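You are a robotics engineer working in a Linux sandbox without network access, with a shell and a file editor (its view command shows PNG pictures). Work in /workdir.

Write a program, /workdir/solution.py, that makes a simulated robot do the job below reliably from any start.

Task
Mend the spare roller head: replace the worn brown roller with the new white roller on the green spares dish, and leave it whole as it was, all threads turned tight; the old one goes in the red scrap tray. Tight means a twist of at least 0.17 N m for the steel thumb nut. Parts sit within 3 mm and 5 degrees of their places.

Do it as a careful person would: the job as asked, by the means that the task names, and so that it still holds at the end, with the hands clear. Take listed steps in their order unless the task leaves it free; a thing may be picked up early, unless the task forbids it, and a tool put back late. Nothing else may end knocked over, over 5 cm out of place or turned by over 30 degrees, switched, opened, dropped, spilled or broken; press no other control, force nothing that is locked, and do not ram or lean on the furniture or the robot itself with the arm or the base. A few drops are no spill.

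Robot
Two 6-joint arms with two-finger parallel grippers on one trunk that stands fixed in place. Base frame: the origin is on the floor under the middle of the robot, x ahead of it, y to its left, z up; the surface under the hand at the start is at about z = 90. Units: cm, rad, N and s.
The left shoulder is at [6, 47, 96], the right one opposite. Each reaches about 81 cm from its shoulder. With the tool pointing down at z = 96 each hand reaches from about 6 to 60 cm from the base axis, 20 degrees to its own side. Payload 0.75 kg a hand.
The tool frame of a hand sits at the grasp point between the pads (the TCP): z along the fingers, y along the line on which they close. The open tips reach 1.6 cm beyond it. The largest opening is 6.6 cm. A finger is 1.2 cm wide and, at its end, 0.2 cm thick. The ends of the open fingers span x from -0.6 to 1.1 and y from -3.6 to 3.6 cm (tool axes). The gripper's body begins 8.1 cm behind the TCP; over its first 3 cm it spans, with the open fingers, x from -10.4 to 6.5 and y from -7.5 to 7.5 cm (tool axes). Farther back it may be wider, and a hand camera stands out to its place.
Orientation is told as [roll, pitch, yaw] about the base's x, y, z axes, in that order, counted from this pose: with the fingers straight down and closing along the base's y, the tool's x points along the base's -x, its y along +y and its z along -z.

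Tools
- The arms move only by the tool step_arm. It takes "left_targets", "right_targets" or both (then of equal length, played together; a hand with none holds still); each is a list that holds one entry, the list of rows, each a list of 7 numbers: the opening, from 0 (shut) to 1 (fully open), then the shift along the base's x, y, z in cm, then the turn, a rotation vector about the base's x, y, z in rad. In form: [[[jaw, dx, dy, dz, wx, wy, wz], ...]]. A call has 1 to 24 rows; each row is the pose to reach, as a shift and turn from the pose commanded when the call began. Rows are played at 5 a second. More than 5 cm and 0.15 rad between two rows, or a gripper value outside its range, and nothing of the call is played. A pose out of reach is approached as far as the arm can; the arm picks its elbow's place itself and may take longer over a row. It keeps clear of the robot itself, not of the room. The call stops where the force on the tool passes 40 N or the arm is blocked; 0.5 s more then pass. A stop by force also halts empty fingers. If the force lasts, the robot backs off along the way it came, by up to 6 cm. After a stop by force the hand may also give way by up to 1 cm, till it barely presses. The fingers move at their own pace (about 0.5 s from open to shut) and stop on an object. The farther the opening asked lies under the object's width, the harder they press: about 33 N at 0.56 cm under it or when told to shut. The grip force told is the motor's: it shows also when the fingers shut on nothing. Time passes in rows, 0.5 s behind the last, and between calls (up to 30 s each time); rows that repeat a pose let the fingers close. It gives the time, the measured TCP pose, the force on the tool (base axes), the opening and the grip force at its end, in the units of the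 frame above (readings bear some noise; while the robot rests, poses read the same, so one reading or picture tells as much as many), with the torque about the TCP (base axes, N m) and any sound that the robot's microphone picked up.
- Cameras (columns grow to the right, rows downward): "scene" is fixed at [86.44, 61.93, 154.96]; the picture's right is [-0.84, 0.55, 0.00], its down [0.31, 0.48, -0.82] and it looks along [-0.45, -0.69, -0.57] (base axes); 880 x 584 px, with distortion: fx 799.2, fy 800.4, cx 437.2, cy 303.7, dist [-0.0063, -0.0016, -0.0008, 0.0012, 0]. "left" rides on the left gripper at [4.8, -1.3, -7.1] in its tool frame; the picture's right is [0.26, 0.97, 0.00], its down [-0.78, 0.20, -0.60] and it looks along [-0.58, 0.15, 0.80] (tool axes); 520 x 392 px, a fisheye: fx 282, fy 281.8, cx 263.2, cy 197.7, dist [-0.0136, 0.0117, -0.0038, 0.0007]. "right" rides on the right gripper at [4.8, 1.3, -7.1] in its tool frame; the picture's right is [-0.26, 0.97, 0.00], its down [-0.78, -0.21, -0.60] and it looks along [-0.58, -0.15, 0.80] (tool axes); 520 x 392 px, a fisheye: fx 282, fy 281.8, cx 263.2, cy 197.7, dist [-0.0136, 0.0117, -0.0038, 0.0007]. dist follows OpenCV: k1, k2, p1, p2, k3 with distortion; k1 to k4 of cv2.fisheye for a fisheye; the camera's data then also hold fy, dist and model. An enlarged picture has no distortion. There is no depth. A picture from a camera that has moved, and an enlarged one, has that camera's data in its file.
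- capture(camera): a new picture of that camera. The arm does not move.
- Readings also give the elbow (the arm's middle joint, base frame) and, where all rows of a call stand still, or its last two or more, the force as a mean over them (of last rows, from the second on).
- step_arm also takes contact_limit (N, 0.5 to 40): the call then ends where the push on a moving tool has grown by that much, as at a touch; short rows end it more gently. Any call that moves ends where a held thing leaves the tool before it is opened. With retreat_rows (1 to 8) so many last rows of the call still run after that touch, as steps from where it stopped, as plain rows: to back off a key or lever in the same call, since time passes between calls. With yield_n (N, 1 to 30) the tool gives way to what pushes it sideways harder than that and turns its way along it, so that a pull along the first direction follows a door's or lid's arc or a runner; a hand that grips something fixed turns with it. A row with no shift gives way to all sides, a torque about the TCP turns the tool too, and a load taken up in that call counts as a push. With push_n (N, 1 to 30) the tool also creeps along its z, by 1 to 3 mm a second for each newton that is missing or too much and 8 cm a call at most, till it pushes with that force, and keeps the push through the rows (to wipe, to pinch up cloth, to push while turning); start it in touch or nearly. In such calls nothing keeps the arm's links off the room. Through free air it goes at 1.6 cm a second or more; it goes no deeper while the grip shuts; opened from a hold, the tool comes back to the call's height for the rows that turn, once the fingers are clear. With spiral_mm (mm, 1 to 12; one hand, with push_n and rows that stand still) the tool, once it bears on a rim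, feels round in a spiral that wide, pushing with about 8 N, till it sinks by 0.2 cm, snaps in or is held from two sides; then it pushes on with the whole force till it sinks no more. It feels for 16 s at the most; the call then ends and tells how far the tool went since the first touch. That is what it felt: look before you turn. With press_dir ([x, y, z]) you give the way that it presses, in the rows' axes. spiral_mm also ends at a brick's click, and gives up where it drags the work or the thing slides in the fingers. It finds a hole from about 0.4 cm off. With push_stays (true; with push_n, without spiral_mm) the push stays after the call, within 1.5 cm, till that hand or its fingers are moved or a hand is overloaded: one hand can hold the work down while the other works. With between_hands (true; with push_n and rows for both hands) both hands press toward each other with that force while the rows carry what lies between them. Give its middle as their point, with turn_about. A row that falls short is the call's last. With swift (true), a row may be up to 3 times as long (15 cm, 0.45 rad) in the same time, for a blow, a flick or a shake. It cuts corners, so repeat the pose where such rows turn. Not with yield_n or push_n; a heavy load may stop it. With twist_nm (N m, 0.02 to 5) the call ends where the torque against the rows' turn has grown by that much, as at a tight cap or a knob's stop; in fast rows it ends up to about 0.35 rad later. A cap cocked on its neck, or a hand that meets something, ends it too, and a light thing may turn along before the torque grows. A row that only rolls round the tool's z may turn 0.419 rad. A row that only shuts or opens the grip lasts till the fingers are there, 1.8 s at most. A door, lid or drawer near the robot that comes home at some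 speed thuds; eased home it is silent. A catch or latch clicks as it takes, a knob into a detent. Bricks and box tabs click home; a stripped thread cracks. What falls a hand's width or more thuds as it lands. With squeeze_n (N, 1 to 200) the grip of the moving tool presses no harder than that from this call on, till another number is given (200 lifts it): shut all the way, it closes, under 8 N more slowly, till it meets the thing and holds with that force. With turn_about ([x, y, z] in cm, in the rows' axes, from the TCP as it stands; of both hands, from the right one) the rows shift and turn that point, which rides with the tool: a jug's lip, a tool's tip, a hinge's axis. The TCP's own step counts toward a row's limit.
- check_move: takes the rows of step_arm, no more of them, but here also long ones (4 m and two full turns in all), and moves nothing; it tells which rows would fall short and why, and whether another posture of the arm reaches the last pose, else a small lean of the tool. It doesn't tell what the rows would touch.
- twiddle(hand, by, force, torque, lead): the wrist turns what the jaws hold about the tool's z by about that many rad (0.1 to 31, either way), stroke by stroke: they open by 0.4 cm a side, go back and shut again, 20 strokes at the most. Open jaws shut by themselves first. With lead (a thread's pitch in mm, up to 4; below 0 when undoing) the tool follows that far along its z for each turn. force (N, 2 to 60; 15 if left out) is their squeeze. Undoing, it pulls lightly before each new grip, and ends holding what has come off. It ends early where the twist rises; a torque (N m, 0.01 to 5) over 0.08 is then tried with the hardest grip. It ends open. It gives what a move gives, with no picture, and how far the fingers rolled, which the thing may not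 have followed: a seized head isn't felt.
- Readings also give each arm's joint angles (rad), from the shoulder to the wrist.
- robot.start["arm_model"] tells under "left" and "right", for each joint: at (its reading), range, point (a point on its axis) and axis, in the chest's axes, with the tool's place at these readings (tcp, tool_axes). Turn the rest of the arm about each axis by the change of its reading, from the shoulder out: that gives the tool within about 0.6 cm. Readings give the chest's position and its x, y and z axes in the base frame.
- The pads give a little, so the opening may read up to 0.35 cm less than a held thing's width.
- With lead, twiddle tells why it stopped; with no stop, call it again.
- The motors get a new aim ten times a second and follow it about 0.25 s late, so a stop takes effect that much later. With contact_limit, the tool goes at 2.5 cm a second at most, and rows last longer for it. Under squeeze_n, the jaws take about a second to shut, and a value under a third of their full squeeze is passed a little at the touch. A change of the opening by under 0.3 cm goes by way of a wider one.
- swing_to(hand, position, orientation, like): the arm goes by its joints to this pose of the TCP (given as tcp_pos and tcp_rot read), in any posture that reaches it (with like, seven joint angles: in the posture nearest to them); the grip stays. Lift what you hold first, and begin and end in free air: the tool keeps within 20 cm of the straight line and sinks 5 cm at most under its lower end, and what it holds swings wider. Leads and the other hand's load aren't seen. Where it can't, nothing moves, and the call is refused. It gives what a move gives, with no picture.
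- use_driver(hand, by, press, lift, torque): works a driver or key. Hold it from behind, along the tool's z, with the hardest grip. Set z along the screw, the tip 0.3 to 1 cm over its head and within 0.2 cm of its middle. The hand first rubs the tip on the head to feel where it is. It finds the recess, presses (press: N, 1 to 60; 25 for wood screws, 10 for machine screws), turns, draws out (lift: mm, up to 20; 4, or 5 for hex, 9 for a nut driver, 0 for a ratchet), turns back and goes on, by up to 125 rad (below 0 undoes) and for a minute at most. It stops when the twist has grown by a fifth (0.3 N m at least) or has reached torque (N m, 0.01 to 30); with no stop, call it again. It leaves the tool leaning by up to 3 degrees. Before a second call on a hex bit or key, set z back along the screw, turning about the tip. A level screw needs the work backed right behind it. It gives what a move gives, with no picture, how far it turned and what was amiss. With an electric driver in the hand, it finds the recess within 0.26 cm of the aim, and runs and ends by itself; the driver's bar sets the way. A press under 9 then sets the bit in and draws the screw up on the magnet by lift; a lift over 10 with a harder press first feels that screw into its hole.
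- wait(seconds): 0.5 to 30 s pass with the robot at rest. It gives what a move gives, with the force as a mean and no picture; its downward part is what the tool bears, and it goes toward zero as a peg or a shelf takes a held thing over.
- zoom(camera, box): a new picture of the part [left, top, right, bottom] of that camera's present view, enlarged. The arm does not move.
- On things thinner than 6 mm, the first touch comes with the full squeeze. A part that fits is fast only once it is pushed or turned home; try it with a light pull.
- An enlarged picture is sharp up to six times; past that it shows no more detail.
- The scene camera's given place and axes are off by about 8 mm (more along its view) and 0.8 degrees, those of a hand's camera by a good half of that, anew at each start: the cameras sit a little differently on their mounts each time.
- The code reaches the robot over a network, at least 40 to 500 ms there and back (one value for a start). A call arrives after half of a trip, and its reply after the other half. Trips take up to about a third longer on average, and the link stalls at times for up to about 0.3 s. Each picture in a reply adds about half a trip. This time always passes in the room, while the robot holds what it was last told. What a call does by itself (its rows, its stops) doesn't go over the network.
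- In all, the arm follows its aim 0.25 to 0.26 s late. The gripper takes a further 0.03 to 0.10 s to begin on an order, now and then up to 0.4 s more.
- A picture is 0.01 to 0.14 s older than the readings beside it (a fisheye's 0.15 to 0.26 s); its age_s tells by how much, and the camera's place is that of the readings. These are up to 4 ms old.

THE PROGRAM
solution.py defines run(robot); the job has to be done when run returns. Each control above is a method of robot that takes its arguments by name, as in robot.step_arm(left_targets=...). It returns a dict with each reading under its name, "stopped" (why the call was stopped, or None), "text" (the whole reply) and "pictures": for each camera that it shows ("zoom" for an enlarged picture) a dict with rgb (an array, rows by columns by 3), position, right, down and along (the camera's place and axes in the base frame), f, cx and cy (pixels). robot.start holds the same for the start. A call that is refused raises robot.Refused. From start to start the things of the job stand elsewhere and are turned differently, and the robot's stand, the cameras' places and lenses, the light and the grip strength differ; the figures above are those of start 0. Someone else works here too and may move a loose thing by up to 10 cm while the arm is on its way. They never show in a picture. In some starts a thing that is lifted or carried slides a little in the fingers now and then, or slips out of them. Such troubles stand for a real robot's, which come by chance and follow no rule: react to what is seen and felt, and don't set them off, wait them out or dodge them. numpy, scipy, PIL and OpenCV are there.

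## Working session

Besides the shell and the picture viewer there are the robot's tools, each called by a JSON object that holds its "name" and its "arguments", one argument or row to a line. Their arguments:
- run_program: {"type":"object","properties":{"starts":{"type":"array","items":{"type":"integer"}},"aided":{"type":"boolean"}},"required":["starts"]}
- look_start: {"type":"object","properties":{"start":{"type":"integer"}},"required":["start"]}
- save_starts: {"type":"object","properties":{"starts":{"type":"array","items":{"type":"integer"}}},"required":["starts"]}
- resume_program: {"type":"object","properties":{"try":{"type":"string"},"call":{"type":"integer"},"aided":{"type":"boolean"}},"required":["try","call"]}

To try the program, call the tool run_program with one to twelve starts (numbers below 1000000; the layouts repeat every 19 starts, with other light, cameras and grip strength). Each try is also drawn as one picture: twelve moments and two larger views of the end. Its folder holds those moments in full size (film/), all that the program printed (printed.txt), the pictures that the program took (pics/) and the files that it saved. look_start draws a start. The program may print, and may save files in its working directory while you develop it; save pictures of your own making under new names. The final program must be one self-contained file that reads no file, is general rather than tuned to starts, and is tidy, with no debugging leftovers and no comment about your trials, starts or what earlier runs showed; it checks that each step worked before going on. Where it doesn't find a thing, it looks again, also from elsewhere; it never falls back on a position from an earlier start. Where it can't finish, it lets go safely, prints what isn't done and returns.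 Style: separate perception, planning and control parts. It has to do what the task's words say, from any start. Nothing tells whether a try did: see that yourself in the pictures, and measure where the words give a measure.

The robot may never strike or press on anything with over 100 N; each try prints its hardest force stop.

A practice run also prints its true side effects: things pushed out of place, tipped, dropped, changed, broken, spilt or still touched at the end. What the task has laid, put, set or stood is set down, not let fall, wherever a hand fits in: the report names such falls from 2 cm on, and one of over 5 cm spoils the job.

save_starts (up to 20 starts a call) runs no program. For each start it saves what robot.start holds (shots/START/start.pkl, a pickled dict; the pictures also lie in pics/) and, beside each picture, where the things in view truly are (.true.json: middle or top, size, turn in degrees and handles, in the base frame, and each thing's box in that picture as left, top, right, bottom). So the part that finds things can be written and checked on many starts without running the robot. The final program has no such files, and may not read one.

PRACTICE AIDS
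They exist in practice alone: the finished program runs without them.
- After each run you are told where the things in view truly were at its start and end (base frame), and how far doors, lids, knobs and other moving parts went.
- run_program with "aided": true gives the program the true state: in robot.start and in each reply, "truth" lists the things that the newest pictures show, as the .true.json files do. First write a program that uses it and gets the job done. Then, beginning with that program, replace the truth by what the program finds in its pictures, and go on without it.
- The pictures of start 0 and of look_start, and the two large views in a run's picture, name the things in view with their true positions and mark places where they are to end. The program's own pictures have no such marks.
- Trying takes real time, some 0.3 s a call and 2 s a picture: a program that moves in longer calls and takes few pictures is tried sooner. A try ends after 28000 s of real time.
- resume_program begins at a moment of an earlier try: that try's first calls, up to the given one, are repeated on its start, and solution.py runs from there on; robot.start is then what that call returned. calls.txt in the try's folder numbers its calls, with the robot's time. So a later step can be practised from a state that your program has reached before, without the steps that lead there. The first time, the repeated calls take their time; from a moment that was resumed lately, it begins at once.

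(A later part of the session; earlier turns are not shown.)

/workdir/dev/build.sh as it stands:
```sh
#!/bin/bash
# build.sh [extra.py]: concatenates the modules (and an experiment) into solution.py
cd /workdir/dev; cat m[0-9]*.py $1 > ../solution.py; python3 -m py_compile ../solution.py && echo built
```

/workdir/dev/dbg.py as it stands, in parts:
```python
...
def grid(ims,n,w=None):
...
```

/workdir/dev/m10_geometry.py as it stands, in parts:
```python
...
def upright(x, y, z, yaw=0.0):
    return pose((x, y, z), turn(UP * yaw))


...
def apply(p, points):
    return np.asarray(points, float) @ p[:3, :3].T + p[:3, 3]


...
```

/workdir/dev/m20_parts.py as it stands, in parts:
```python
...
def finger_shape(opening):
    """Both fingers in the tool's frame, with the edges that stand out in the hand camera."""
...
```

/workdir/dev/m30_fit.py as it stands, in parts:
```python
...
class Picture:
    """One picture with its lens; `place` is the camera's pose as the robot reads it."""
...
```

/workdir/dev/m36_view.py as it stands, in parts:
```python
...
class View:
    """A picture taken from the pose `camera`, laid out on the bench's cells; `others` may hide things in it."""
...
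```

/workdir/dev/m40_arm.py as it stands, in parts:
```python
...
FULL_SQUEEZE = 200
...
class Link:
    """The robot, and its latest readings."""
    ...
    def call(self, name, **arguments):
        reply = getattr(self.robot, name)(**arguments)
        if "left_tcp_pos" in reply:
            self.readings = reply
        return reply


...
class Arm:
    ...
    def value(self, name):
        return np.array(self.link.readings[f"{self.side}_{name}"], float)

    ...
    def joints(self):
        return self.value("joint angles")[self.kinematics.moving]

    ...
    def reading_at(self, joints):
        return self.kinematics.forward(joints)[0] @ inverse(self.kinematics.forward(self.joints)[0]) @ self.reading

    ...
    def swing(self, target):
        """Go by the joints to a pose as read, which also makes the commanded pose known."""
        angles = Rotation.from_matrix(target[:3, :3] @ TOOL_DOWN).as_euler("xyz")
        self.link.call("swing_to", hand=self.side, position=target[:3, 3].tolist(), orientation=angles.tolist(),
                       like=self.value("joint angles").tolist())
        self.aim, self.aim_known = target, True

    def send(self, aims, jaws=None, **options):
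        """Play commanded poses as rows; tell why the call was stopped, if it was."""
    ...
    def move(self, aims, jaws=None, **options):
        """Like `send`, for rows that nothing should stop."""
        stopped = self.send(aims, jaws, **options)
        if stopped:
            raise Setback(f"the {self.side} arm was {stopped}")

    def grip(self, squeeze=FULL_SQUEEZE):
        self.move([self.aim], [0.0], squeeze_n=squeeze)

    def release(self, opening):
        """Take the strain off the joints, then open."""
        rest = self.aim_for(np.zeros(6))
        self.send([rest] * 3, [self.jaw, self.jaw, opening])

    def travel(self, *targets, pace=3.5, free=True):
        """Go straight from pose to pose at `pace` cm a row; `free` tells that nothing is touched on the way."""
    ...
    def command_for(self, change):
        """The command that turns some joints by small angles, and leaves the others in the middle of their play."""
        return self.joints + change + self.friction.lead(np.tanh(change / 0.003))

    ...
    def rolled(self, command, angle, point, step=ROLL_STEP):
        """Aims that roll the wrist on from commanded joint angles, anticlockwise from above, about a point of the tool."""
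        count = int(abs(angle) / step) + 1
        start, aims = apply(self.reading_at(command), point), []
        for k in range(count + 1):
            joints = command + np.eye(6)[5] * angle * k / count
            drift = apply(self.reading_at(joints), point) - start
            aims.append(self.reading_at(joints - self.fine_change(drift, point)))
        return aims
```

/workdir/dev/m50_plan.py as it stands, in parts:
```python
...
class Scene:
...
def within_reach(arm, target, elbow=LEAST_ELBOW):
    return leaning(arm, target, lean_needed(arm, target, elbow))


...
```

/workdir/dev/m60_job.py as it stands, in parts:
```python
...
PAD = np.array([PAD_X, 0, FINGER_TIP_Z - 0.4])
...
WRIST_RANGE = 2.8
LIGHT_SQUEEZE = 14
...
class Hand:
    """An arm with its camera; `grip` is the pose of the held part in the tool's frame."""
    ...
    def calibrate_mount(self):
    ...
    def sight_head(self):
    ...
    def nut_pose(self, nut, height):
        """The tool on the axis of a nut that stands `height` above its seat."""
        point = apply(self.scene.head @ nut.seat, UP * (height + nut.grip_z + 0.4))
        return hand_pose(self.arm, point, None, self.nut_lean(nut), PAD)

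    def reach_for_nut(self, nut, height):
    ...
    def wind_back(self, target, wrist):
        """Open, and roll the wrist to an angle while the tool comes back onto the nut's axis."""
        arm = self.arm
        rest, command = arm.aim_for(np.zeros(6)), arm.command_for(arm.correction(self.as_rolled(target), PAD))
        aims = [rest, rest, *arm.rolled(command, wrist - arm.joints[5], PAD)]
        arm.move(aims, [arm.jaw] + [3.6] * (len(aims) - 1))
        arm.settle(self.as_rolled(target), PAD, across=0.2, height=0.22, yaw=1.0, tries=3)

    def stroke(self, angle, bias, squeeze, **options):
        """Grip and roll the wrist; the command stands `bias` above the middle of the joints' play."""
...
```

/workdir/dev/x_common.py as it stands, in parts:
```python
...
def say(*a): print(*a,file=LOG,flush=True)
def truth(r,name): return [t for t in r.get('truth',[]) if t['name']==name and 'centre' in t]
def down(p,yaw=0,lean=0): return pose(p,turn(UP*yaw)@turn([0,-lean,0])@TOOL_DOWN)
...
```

View /workdir/v/a.png

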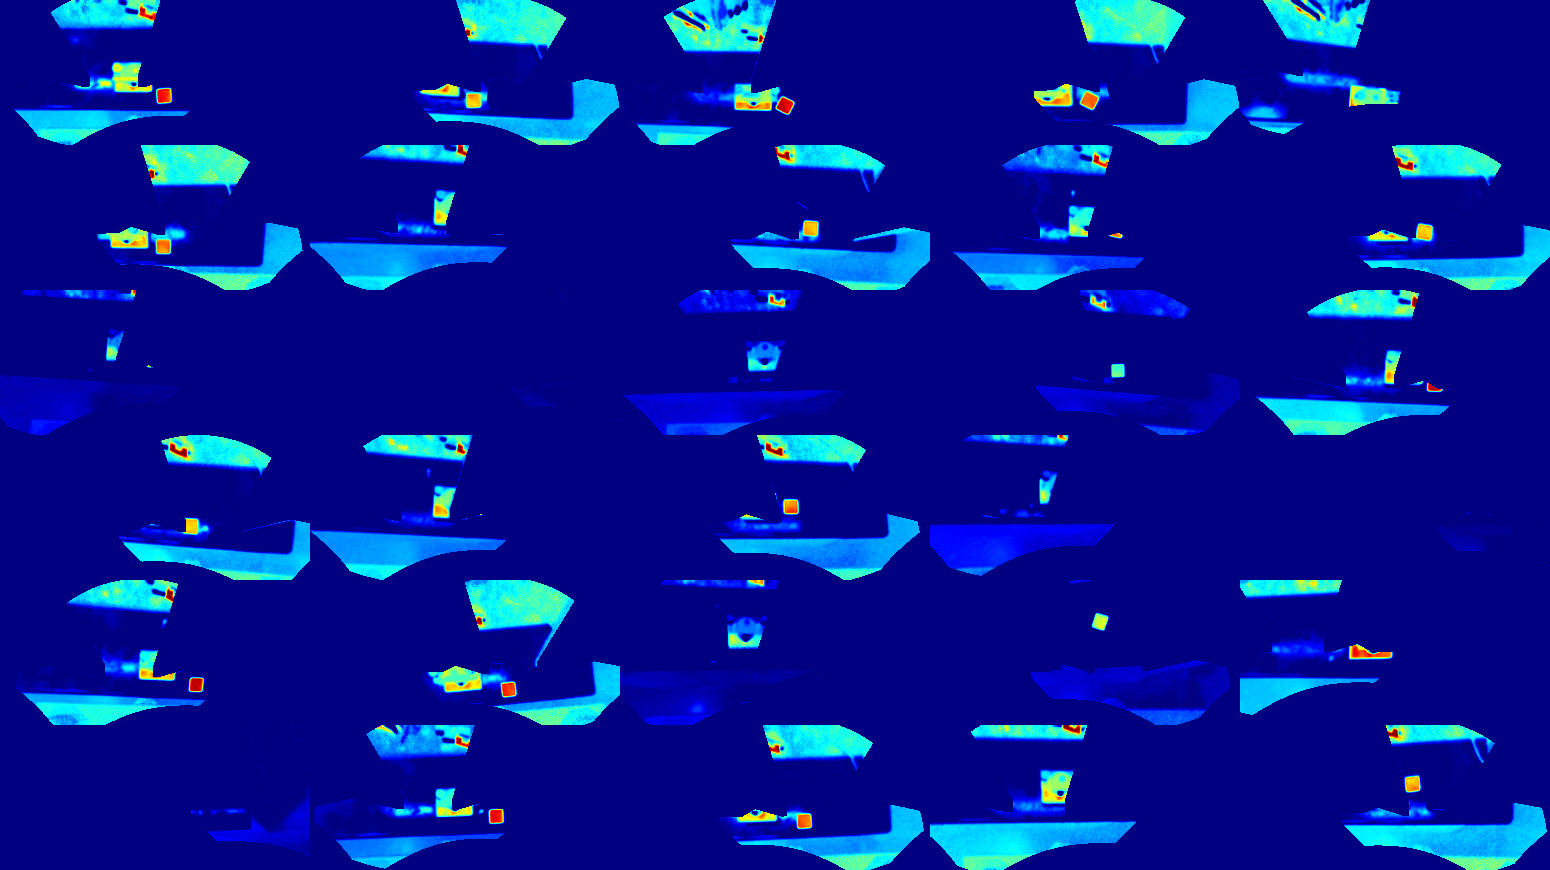

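```bash
cd /workdir/dev; python3 - <<'EOF'
s=open('m40_arm.py').read()
s=s.replace("        for k in range(count + 1):\n            joints = command","        for k in range(1, count + 1):\n            joints = command")
open('m40_arm.py','w').write(s)
s=open('m60_job.py').read()
s=s.replace("aims = [rest, rest, *arm.rolled(command, wrist - arm.joints[5], PAD)]\n        arm.move(aims, [arm.jaw] + [3.6] * (len(aims) - 1))","aims = [rest, rest, rest, arm.reading_at(command), *arm.rolled(command, wrist - arm.joints[5], PAD)]\n        arm.move(aims, [arm.jaw] + [4.6] * (len(aims) - 1))")
open('m60_job.py','w').write(s)
EOF
cat > x9.py <<'EOF'
def run(robot):
    link=Link(robot); scene=Scene(); L=Hand(link,'left',scene); R=Hand(link,'right',scene); a=L.arm
    H=truth(robot.start,'spare roller head')[0]['centre']; scene.head=W=upright(H[0],H[1],90)
    data=[]
    def shot(h,tag):
        r=link.call('capture',camera=h.arm.side); data.append(dict(tag=tag,pic=r['pictures'][h.arm.side],camera=h.arm.camera,mount=h.arm.mount,truth=r.get('truth')))
    R.arm.swing(down([28,-35,115]))
    a.swing(down([30,24,117],-0.2)); shot(L,'s')
    for p,yaw in (([31,10,115],-0.3),([40,20,115],-0.1)):
        a.travel(within_reach(a,down(p,yaw),0.6)); shot(L,'s')
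    a.travel(down(apply(W,[-1,17,11]))); L.calibrate_mount()
    a.travel(within_reach(a,down(apply(W,[-4,2,15]),-.5),0.5)); L.sight_head()
    a.travel(within_reach(a,down(apply(W,[-3,5,20]),-.3),0.5)); L.sight_head(); shot(L,'c')
    for p,yaw in (([1,16,21],0),([6,5,21],-.3),([0,-6,21],-.6),([6,-6,21],-1.0)):
        a.travel(within_reach(a,down(apply(W,p),yaw),0.6)); shot(L,'c')
    pickle.dump(data,open('data.pkl','wb'))
    if abs(H[0]-38)+abs(H[1]-15)>1 and abs(H[0]-43)+abs(H[1]-10)>1: return
    nut=scene.nuts[0] if H[0]<40 else scene.nuts[1]
    L.reach_for_nut(nut,0); L.wind_back(L.nut_pose(nut,0),-WRIST_RANGE); L.stroke(0.5,0,FULL_SQUEEZE); L.stroke(WRIST_RANGE-a.joints[5],0.1,LIGHT_SQUEEZE)
    L.wind_back(L.nut_pose(nut,0.1),-WRIST_RANGE); L.stroke(3.0,0.1,LIGHT_SQUEEZE)
    for k in range(3):
        L.wind_back(L.nut_pose(nut,0.1),WRIST_RANGE); s=L.stroke(-2*WRIST_RANGE,-0.1,LIGHT_SQUEEZE,twist_nm=0.13)
        if s: break
    L.wind_back(L.nut_pose(nut,0.0),0.3)
    for tw in (0.27,0.27,0.2):
        L.reach_for_nut(nut,0.15); a.grip(); j=a.joints[5]; t0=a.value('torque')
        s=a.send(a.rolled(a.command_for(np.zeros(6)),-0.8,PAD,0.1),twist_nm=tw)
        say('tighten',tw,a.joints[5]-j,s and s[:80],t0,a.value('torque')); a.release(4.0)
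    L.reach_for_nut(nut,0.15); a.grip()
    c=a.command_for(np.zeros(6))
    for aim in a.rolled(c,-0.9,PAD,0.1):
        a.send([aim]); say('step %.3f'%a.joints[5],a.value('torque'),a.opening)
    a.release(4.0); a.grip(); c=a.command_for(np.zeros(6))
    for aim in a.rolled(c,0.6,PAD,0.06):
        a.send([aim]); say('undo %.3f'%a.joints[5],a.value('torque'),a.opening)
EOF
./build.sh "x_common.py x9.py"
```

```text
built
```

{"name": "run_program", "arguments": {
  "starts": [0,3,7,9,12,15,16,17],
  "aided": true
}}

```text
start 0: the program crashed; ended at 28 s after 28 calls; force stops 0; side effects: none; picture: runs/022_start0/film.png
truly, at the start (base frame, cm): white roller middle [39.2, 1.2, 91.1], turned -51.0 degrees; white roller middle [39.1, 13.2, 94.7], turned -90.0 degrees; white roller middle [39.1, 16.8, 94.7], turned -90.0 degrees; black rotor plate middle [38.0, 15.0, 96.8], turned -90.0 degrees; clear head cover middle [38.0, 15.0, 97.0], turned -90.0 degrees; steel thumb nut middle [38.0, 20.2, 98.2], turned -90.0 degrees; steel thumb nut middle [38.0, 9.8, 98.2], turned -90.0 degrees; worn brown roller middle [35.9, 15.0, 94.7], turned -90.0 degrees; red scrap tray top [34.8, -7.7, 90.4], turned -96.0 degrees; red scrap tray middle [34.8, -7.7, 91.2], turned -96.0 degrees; spare roller head middle [38.0, 15.0, 94.2], turned -90.0 degrees; green spares dish middle [32.5, 2.9, 90.4], turned -85.0 degrees; pump plug middle [50.7, -32.7, 107.0], turned -90.0 degrees; laptop memory module middle [63.6, 9.3, 90.5], turned 72.0 degrees; memory module middle [65.1, 11.0, 90.2], turned -99.0 degrees; memory module middle [68.3, 13.7, 90.1], turned -99.0 degrees
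truly, at the end (base frame, cm): white roller middle [39.2, 1.2, 91.1], turned -51.0 degrees; white roller middle [39.1, 13.2, 94.7], turned -90.0 degrees; white roller middle [39.1, 16.8, 94.7], turned -90.0 degrees; black rotor plate middle [38.0, 15.0, 96.8], turned -90.0 degrees; clear head cover middle [38.0, 15.0, 97.0], turned -90.0 degrees; steel thumb nut middle [38.0, 20.2, 98.2], turned -90.0 degrees; steel thumb nut middle [38.0, 9.8, 98.2], turned -90.0 degrees; worn brown roller middle [35.9, 15.0, 94.7], turned -90.0 degrees; red scrap tray top [34.8, -7.7, 90.4], turned -96.0 degrees; spare roller head middle [38.0, 15.0, 94.2], turned -90.0 degrees; green spares dish middle [32.5, 2.9, 90.4], turned -85.0 degrees; pump plug middle [50.7, -32.7, 107.0], turned -90.0 degrees; red scrap tray middle [34.8, -7.7, 91.2], turned -96.0 degrees; laptop memory module middle [63.6, 9.3, 90.5], turned 72.0 degrees; memory module middle [65.1, 11.0, 90.2], turned -99.0 degrees; memory module middle [68.3, 13.7, 90.1], turned -99.0 degrees
Traceback (most recent call last):
  File "solution.py", line 1294, in run
    L.reach_for_nut(nut,0); L.wind_back(L.nut_pose(nut,0),-WRIST_RANGE); L.stroke(0.5,0,FULL_SQUEEZE); L.stroke(WRIST_RANGE-a.joints[5],0.1,LIGHT_SQUEEZE)
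                                                                         ~~~~~~~~^^^^^^^^^^^^^^^^^^^^
  File "solution.py", line 1191, in stroke
    s=arm.send(aims, [0.0] * len(aims), squeeze_n=squeeze, **options)
  File "solution.py", line 765, in send
    stopped = self.link.call("step_arm", **{f"{self.side}_targets": [rows]}, **options)["stopped"]
              ~~~~~~~~~~~~~~^^^^^^^^^^^^^^^^^^^^^^^^^^^^^^^^^^^^^^^^^^^^^^^^^^^^^^^^^^^
  File "solution.py", line 1252, in _counted
    r=_call(self,name,**a)
  File "solution.py", line 659, in call
    reply = getattr(self.robot, name)(**arguments)
Refused: row 2 steps farther than a row can; nothing moved

start 3: the program crashed; ended at 38 s after 29 calls; force stops 0; side effects: none; picture: runs/022_start3/film.png
truly, at the start (base frame, cm): white roller middle [41.4, -0.9, 91.1], turned 18.0 degrees; white roller middle [44.1, 8.2, 94.7], turned -90.0 degrees; white roller middle [44.1, 11.8, 94.7], turned -90.0 degrees; black rotor plate middle [43.0, 10.0, 96.8], turned -90.0 degrees; clear head cover middle [43.0, 10.0, 97.0], turned -90.0 degrees; steel thumb nut middle [43.0, 15.2, 98.2], turned -90.0 degrees; steel thumb nut middle [43.0, 4.8, 98.2], turned -90.0 degrees; worn brown roller middle [40.9, 10.0, 94.7], turned -90.0 degrees; red scrap tray top [50.6, -6.7, 90.4], turned -119.0 degrees; green spares dish middle [39.1, -8.5, 90.4], turned -91.0 degrees; spare roller head middle [43.0, 10.0, 94.2], turned -90.0 degrees; red scrap tray middle [50.6, -6.7, 91.2], turned -119.0 degrees; pump plug middle [55.7, -37.7, 107.0], turned -90.0 degrees
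truly, at the end (base frame, cm): white roller middle [41.4, -0.9, 91.1], turned 18.0 degrees; white roller middle [44.1, 8.2, 94.7], turned -90.0 degrees; white roller middle [44.1, 11.8, 94.7], turned -90.0 degrees; black rotor plate middle [43.0, 10.0, 96.8], turned -90.0 degrees; clear head cover middle [43.0, 10.0, 97.0], turned -90.0 degrees; steel thumb nut middle [43.0, 15.2, 98.2], turned -90.0 degrees; steel thumb nut middle [43.0, 4.8, 98.2], turned -90.0 degrees; worn brown roller middle [40.9, 10.0, 94.7], turned -90.0 degrees; red scrap tray top [50.6, -6.7, 90.4], turned -119.0 degrees; spare roller head middle [43.0, 10.0, 94.2], turned -90.0 degrees; red scrap tray middle [50.6, -6.7, 91.2], turned -119.0 degrees; green spares dish middle [39.1, -8.5, 90.4], turned -91.0 degrees; laptop memory module middle [68.6, 4.3, 90.5], turned 72.0 degrees; pump plug middle [55.7, -37.7, 107.0], turned -90.0 degrees; memory module middle [70.1, 6.0, 90.2], turned -99.0 degrees; memory module middle [73.3, 8.7, 90.1], turned -99.0 degrees
Traceback (most recent call last):
  File "solution.py", line 1294, in run
    L.reach_for_nut(nut,0); L.wind_back(L.nut_pose(nut,0),-WRIST_RANGE); L.stroke(0.5,0,FULL_SQUEEZE); L.stroke(WRIST_RANGE-a.joints[5],0.1,LIGHT_SQUEEZE)
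                                                                         ~~~~~~~~^^^^^^^^^^^^^^^^^^^^
  File "solution.py", line 1191, in stroke
    s=arm.send(aims, [0.0] * len(aims), squeeze_n=squeeze, **options)
  File "solution.py", line 765, in send
    stopped = self.link.call("step_arm", **{f"{self.side}_targets": [rows]}, **options)["stopped"]
              ~~~~~~~~~~~~~~^^^^^^^^^^^^^^^^^^^^^^^^^^^^^^^^^^^^^^^^^^^^^^^^^^^^^^^^^^^
  File "solution.py", line 1252, in _counted
    r=_call(self,name,**a)
  File "solution.py", line 659, in call
    reply = getattr(self.robot, name)(**arguments)
Refused: row 2 steps farther than a row can; nothing moved

start 7: the program ran to its end; ended at 23 s after 22 calls; force stops 0; side effects: none; picture: runs/022_start7/film.png
truly, at the start (base frame, cm): white roller middle [33.4, -13.2, 91.1], turned 141.0 degrees; white roller middle [39.1, 3.2, 94.7], turned -90.0 degrees; white roller middle [39.1, 6.8, 94.7], turned -90.0 degrees; black rotor plate middle [38.0, 5.0, 96.8], turned -90.0 degrees; clear head cover middle [38.0, 5.0, 97.0], turned -90.0 degrees; steel thumb nut middle [38.0, 10.2, 98.2], turned -90.0 degrees; steel thumb nut middle [38.0, -0.2, 98.2], turned -90.0 degrees; worn brown roller middle [35.9, 5.0, 94.7], turned -90.0 degrees; red scrap tray top [44.3, -7.6, 90.4], turned 171.0 degrees; green spares dish middle [34.5, -7.5, 90.4], turned -90.0 degrees; spare roller head middle [38.0, 5.0, 94.2], turned -90.0 degrees; red scrap tray middle [44.3, -7.6, 91.2], turned 171.0 degrees; pump plug middle [50.7, -42.7, 107.0], turned -90.0 degrees
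truly, at the end (base frame, cm): white roller middle [33.4, -13.2, 91.1], turned 141.0 degrees; white roller middle [39.1, 3.2, 94.7], turned -90.0 degrees; white roller middle [39.1, 6.8, 94.7], turned -90.0 degrees; black rotor plate middle [38.0, 5.0, 96.8], turned -90.0 degrees; clear head cover middle [38.0, 5.0, 97.0], turned -90.0 degrees; steel thumb nut middle [38.0, 10.2, 98.2], turned -90.0 degrees; steel thumb nut middle [38.0, -0.2, 98.2], turned -90.0 degrees; worn brown roller middle [35.9, 5.0, 94.7], turned -90.0 degrees; red scrap tray top [44.3, -7.6, 90.4], turned 171.0 degrees; spare roller head middle [38.0, 5.0, 94.2], turned -90.0 degrees; red scrap tray middle [44.3, -7.6, 91.2], turned 171.0 degrees; green spares dish middle [34.5, -7.5, 90.4], turned -90.0 degrees; pump plug middle [50.7, -42.7, 107.0], turned -90.0 degrees; laptop memory module middle [63.6, -0.7, 90.5], turned 72.0 degrees; memory module middle [65.1, 1.0, 90.2], turned -99.0 degrees; memory module middle [68.3, 3.6, 90.1], turned -99.0 degrees

start 9: the program ran to its end; ended at 27 s after 22 calls; force stops 0; side effects: none; picture: runs/022_start9/film.png
truly, at the start (base frame, cm): white roller middle [42.6, 24.7, 91.1], turned -114.0 degrees; white roller middle [49.1, 13.2, 94.7], turned -90.0 degrees; white roller middle [49.1, 16.8, 94.7], turned -90.0 degrees; black rotor plate middle [48.0, 15.0, 96.8], turned -90.0 degrees; clear head cover middle [48.0, 15.0, 97.0], turned -90.0 degrees; steel thumb nut middle [48.0, 20.2, 98.2], turned -90.0 degrees; steel thumb nut middle [48.0, 9.8, 98.2], turned -90.0 degrees; worn brown roller middle [45.9, 15.0, 94.7], turned -90.0 degrees; red scrap tray top [49.9, -11.2, 90.4], turned -110.0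 degrees; spare roller head middle [48.0, 15.0, 94.2], turned -90.0 degrees; pump plug middle [60.7, -32.7, 107.0], turned -90.0 degrees; green spares dish middle [46.5, 3.3, 90.4], turned -97.0 degrees
truly, at the end (base frame, cm): white roller middle [42.6, 24.7, 91.1], turned -114.0 degrees; white roller middle [49.1, 13.2, 94.7], turned -90.0 degrees; white roller middle [49.1, 16.8, 94.7], turned -90.0 degrees; black rotor plate middle [48.0, 15.0, 96.8], turned -90.0 degrees; clear head cover middle [48.0, 15.0, 97.0], turned -90.0 degrees; steel thumb nut middle [48.0, 20.2, 98.2], turned -90.0 degrees; steel thumb nut middle [48.0, 9.8, 98.2], turned -90.0 degrees; worn brown roller middle [45.9, 15.0, 94.7], turned -90.0 degrees; red scrap tray top [49.9, -11.2, 90.4], turned -110.0 degrees; spare roller head middle [48.0, 15.0, 94.2], turned -90.0 degrees; green spares dish middle [46.5, 3.3, 90.4], turned -97.0 degrees; laptop memory module middle [73.6, 9.3, 90.5], turned 72.0 degrees; red scrap tray middle [49.9, -11.2, 91.2], turned -110.0 degrees; memory module middle [75.1, 11.0, 90.2], turned -99.0 degrees; memory module middle [78.3, 13.7, 90.1], turned -99.0 degrees; pump plug middle [60.7, -32.7, 107.0], turned -90.0 degrees

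start 12: the program ran to its end; ended at 29 s after 22 calls; force stops 0; side effects: none; picture: runs/022_start12/film.png
truly, at the start (base frame, cm): white roller middle [39.0, 33.5, 91.1], turned 112.0 degrees; black rotor plate middle [43.0, 20.0, 96.8], turned -90.0 degrees; clear head cover middle [43.0, 20.0, 97.0], turned -90.0 degrees; steel thumb nut middle [43.0, 25.2, 98.2], turned -90.0 degrees; steel thumb nut middle [43.0, 14.8, 98.2], turned -90.0 degrees; worn brown roller middle [40.9, 20.0, 94.7], turned -90.0 degrees; red scrap tray top [44.8, -3.7, 90.4], turned -106.0 degrees; spare roller head middle [43.0, 20.0, 94.2], turned -90.0 degrees; pump plug middle [55.7, -27.7, 107.0], turned -90.0 degrees; green spares dish middle [46.8, 7.3, 90.4], turned -63.0 degrees; memory module middle [73.8, 44.1, 93.3], turned -116.0 degrees; memory module middle [72.9, 47.2, 91.9], turned -116.0 degrees; memory module middle [73.5, 46.0, 91.9], turned -116.0 degrees
truly, at the end (base frame, cm): white roller middle [39.0, 33.5, 91.1], turned 112.0 degrees; black rotor plate middle [43.0, 20.0, 96.8], turned -90.0 degrees; clear head cover middle [43.0, 20.0, 97.0], turned -90.0 degrees; steel thumb nut middle [43.0, 25.2, 98.2], turned -90.0 degrees; steel thumb nut middle [43.0, 14.8, 98.2], turned -90.0 degrees; worn brown roller middle [40.9, 20.0, 94.7], turned -90.0 degrees; red scrap tray top [44.8, -3.7, 90.4], turned -106.0 degrees; spare roller head middle [43.0, 20.0, 94.2], turned -90.0 degrees; green spares dish middle [46.8, 7.3, 90.4], turned -63.0 degrees; red scrap tray middle [44.8, -3.7, 91.2], turned -106.0 degrees; laptop memory module middle [68.6, 14.3, 90.5], turned 72.0 degrees; pump plug middle [55.7, -27.7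, 107.0], turned -90.0 degrees; memory module middle [70.1, 16.0, 90.2], turned -99.0 degrees; memory module middle [73.3, 18.7, 90.1], turned -99.0 degrees; thin PTFE tubing middle [78.2, 27.3, 97.2]; luer socket middle [81.3, 25.7, 104.8], turned -83.0 degrees

start 15: the program ran to its end; ended at 25 s after 22 calls; force stops 0; side effects: none; picture: runs/022_start15/film.png
truly, at the start (base frame, cm): white roller middle [47.3, 8.2, 91.1], turned 112.0 degrees; black rotor plate middle [33.0, 15.0, 96.8], turned -90.0 degrees; clear head cover middle [33.0, 15.0, 97.0], turned -90.0 degrees; steel thumb nut middle [33.0, 20.2, 98.2], turned -90.0 degrees; steel thumb nut middle [33.0, 9.8, 98.2], turned -90.0 degrees; worn brown roller middle [30.9, 15.0, 94.7], turned -90.0 degrees; red scrap tray top [42.8, -1.3, 90.4], turned -66.0 degrees; pump plug middle [45.7, -32.7, 107.0], turned -90.0 degrees; spare roller head middle [33.0, 15.0, 94.2], turned -90.0 degrees; green spares dish middle [32.5, -2.0, 90.4], turned -99.0 degrees; red scrap tray middle [42.8, -1.3, 91.2], turned -66.0 degrees; laptop memory module middle [58.6, 9.3, 90.5], turned 72.0 degrees; memory module middle [60.1, 11.0, 90.2], turned -99.0 degrees; luer collar middle [72.0, 20.4, 113.6], turned -92.0 degrees; luer socket middle [72.1, 20.2, 114.5], turned -92.0 degrees; memory module middle [63.3, 13.7, 90.1], turned -99.0 degrees
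truly, at the end (base frame, cm): white roller middle [47.3, 8.2, 91.1], turned 112.0 degrees; black rotor plate middle [33.0, 15.0, 96.8], turned -90.0 degrees; clear head cover middle [33.0, 15.0, 97.0], turned -90.0 degrees; steel thumb nut middle [33.0, 20.2, 98.2], turned -90.0 degrees; steel thumb nut middle [33.0, 9.8, 98.2], turned -90.0 degrees; worn brown roller middle [30.9, 15.0, 94.7], turned -90.0 degrees; red scrap tray top [42.8, -1.3, 90.4], turned -66.0 degrees; pump plug middle [45.7, -32.7, 107.0], turned -90.0 degrees; spare roller head middle [33.0, 15.0, 94.2], turned -90.0 degrees; red scrap tray middle [42.8, -1.3, 91.2], turned -66.0 degrees; green spares dish middle [32.5, -2.0, 90.4], turned -99.0 degrees; laptop memory module middle [58.6, 9.3, 90.5], turned 72.0 degrees; memory module middle [60.1, 11.0, 90.2], turned -99.0 degrees; memory module middle [63.3, 13.7, 90.1], turned -99.0 degrees; luer socket middle [71.3, 20.7, 104.8], turned -83.0 degrees; luer collar middle [72.0, 20.4, 113.6], turned -92.0 degrees

start 16: the program ran to its end; ended at 22 s after 22 calls; force stops 0; side effects: none; picture: runs/022_start16/film.png
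truly, at the start (base frame, cm): white roller middle [38.5, -16.6, 91.1], turned 98.0 degrees; black rotor plate middle [38.0, 5.0, 96.8], turned -90.0 degrees; clear head cover middle [38.0, 5.0, 97.0], turned -90.0 degrees; steel thumb nut middle [38.0, 10.2, 98.2], turned -90.0 degrees; steel thumb nut middle [38.0, -0.2, 98.2], turned -90.0 degrees; worn brown roller middle [35.9, 5.0, 94.7], turned -90.0 degrees; red scrap tray top [46.1, -20.0, 90.4], turned -101.0 degrees; spare roller head middle [38.0, 5.0, 94.2], turned -90.0 degrees; green spares dish middle [32.8, -7.0, 90.4], turned -84.0 degrees; red scrap tray middle [46.1, -20.0, 91.2], turned -101.0 degrees; pump plug middle [50.7, -42.7, 107.0], turned -90.0 degrees; laptop memory module middle [63.6, -0.7, 90.5], turned 72.0 degrees; memory module middle [65.1, 1.0, 90.2], turned -99.0 degrees
truly, at the end (base frame, cm): white roller middle [38.5, -16.6, 91.1], turned 98.0 degrees; white roller middle [39.1, 3.2, 94.7], turned -90.0 degrees; black rotor plate middle [38.0, 5.0, 96.8], turned -90.0 degrees; clear head cover middle [38.0, 5.0, 97.0], turned -90.0 degrees; steel thumb nut middle [38.0, 10.2, 98.2], turned -90.0 degrees; steel thumb nut middle [38.0, -0.2, 98.2], turned -90.0 degrees; worn brown roller middle [35.9, 5.0, 94.7], turned -90.0 degrees; red scrap tray top [46.1, -20.0, 90.4], turned -101.0 degrees; spare roller head middle [38.0, 5.0, 94.2], turned -90.0 degrees; green spares dish middle [32.8, -7.0, 90.4], turned -84.0 degrees; pump plug middle [50.7, -42.7, 107.0], turned -90.0 degrees; red scrap tray middle [46.1, -20.0, 91.2], turned -101.0 degrees; laptop memory module middle [63.6, -0.7, 90.5], turned 72.0 degrees; memory module middle [65.1, 1.0, 90.2], turned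 -99.0 degrees; memory module middle [68.3, 3.7, 90.1], turned -99.0 degrees; thin PTFE tubing middle [73.2, 12.3, 97.2]

start 17: the program ran to its end; ended at 20 s after 22 calls; force stops 0; side effects: none; picture: runs/022_start17/film.png
truly, at the start (base frame, cm): white roller middle [51.8, 19.2, 91.1], turned 137.0 degrees; white roller middle [39.1, 21.8, 94.7], turned -90.0 degrees; black rotor plate middle [38.0, 20.0, 96.8], turned -90.0 degrees; clear head cover middle [38.0, 20.0, 97.0], turned -90.0 degrees; steel thumb nut middle [38.0, 25.2, 98.2], turned -90.0 degrees; steel thumb nut middle [38.0, 14.8, 98.2], turned -90.0 degrees; worn brown roller middle [35.9, 20.0, 94.7], turned -90.0 degrees; red scrap tray top [44.9, -3.5, 90.4], turned -58.0 degrees; pump plug middle [50.7, -27.7, 107.0], turned -90.0 degrees; spare roller head middle [38.0, 20.0, 94.2], turned -90.0 degrees; memory module middle [68.8, 44.1, 93.3], turned -116.0 degrees; memory module middle [67.9, 47.2, 91.9], turned -116.0 degrees; memory module middle [68.5, 46.0, 91.9], turned -116.0 degrees; memory module middle [69.9, 43.7, 92.0], turned -116.0 degrees; slotted board rack middle [69.4, 45.3, 91.5], turned -116.0 degrees; white vent plug middle [75.0, 45.0, 101.4], turned -90.0 degrees
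truly, at the end (base frame, cm): white roller middle [51.8, 19.2, 91.1], turned 137.0 degrees; black rotor plate middle [38.0, 20.0, 96.8], turned -90.0 degrees; clear head cover middle [38.0, 20.0, 97.0], turned -90.0 degrees; steel thumb nut middle [38.0, 25.2, 98.2], turned -90.0 degrees; steel thumb nut middle [38.0, 14.8, 98.2], turned -90.0 degrees; worn brown roller middle [35.9, 20.0, 94.7], turned -90.0 degrees; red scrap tray top [44.9, -3.5, 90.4], turned -58.0 degrees; spare roller head middle [38.0, 20.0, 94.2], turned -90.0 degrees; green spares dish middle [33.8, 7.1, 90.4], turned -91.0 degrees; pump plug middle [50.7, -27.7, 107.0], turned -90.0 degrees; red scrap tray middle [44.9, -3.5, 91.2], turned -58.0 degrees; laptop memory module middle [63.6, 14.3, 90.5], turned 72.0 degrees; memory module middle [65.1, 16.0, 90.2], turned -99.0 degrees; memory module middle [68.3, 18.7, 90.1], turned -99.0 degrees; thin PTFE tubing middle [73.2, 27.3, 97.2]; thick silicone tubing middle [77.7, 27.4, 108.7]
```

```bash
cd /workdir; for s in 0 3; do echo == $s; grep -v "^      s " runs/022_start$s/log.txt | cut -c1-170; done; for s in 7 9 12 15 16 17; do grep -E "mount|head|Err" runs/022_start$s/log.txt; done
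```

```text
== 0
mount left 0.9595066908343444
   head sup 0.59 [0.02  0.286 0.14 ] [-0.242  2.485  0.366]
   head sup 0.51 [ 0.072  0.168 -0.163] [-0.35   0.007 -0.507]
   head sup 0.58 [-0.051  0.038 -0.032] [-0.013 -0.272 -0.068]
   settle 0.09652911942945662
== 3
mount left 0.9245294962191873
   head sup 0.56 [-0.224 -0.403  0.131] [-2.343  0.421  0.47 ]
   head sup 0.46 [ 0.081  0.184 -0.043] [-0.532  0.192 -0.452]
   head sup 0.52 [-0.009 -0.025 -0.044] [-0.132 -0.427  0.061]
   settle 0.14741952227210348
mount left 0.9707589028626242
   head sup 0.51 [0.245 0.701 0.237] [0.728 2.716 2.811]
   head sup 0.47 [ 0.154  0.286 -0.147] [-0.849  0.179 -0.492]
mount left 0.9354378316100926
   head sup 0.54 [-0.272 -0.574  0.14 ] [-3.083 -0.772 -0.691]
   head sup 0.45 [ 0.043  0.2   -0.09 ] [-0.529  0.031 -0.39 ]
mount left 0.9581352467968691
   head sup 0.54 [ 0.312  0.302 -0.046] [ 3.666  0.467 -0.491]
   head sup 0.50 [-0.001  0.157 -0.089] [-0.706 -0.408 -0.583]
mount left 0.9549327971540804
   head sup 0.57 [-0.032  0.099  0.26 ] [-0.975  1.978  2.017]
   head sup 0.50 [ 0.143  0.205 -0.071] [-0.55  -0.058 -0.168]
mount left 0.9618014102543353
   head sup 0.55 [0.569 0.353 0.063] [ 3.923 -1.371 -1.908]
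   head sup 0.46 [ 0.075  0.133 -0.174] [-0.362 -0.148 -0.597]
mount left 0.9307355855796889
   head sup 0.50 [0.266 0.316 0.086] [1.686 0.865 0.083]
   head sup 0.43 [ 0.092  0.213 -0.108] [-0.423 -0.083 -0.617]
```

```bash
cd /workdir/dev
cat > sv.py <<'EOF'
from dbg import *
STARTS=(0,3,7,9,12,15,16,17)
def views(s):
    out=[]
    for d in pickle.load(open(f'../runs/022_start{s}/data.pkl','rb')):
        v=View(Picture(d['pic']),d['camera'],[(finger_shape(6.6),d['mount'],0.2)]); v.tag=d['tag']; out.append(v)
    return out
HEAD={0:(38,15),3:(43,10),7:(38,5),9:(48,15),12:(43,20),15:(33,15),16:(38,5),17:(38,20)}
NEW={0:(39.2,1.2),3:(41.4,-.9),7:(33.4,-13.2),9:(42.6,24.7),12:(39,33.5),15:(47.3,8.2),16:(38.5,-16.6),17:(51.8,19.2)}
TRAY={0:(34.8,-7.7),3:(50.6,-6.7),7:(44.3,-7.6),9:(49.9,-11.2),12:(44.8,-3.7),15:(42.8,-1.3),16:(46.1,-20),17:(44.9,-3.5)}
if __name__=='__main__':
    ims=[]
    for s in (7,9): ims+=[v.picture.rgb[:,:,::-1] for v in views(s)]
    cv2.imwrite('../v/a.png',grid(ims,4,390))
EOF
python3 sv.py
```

```text
(no output)
```

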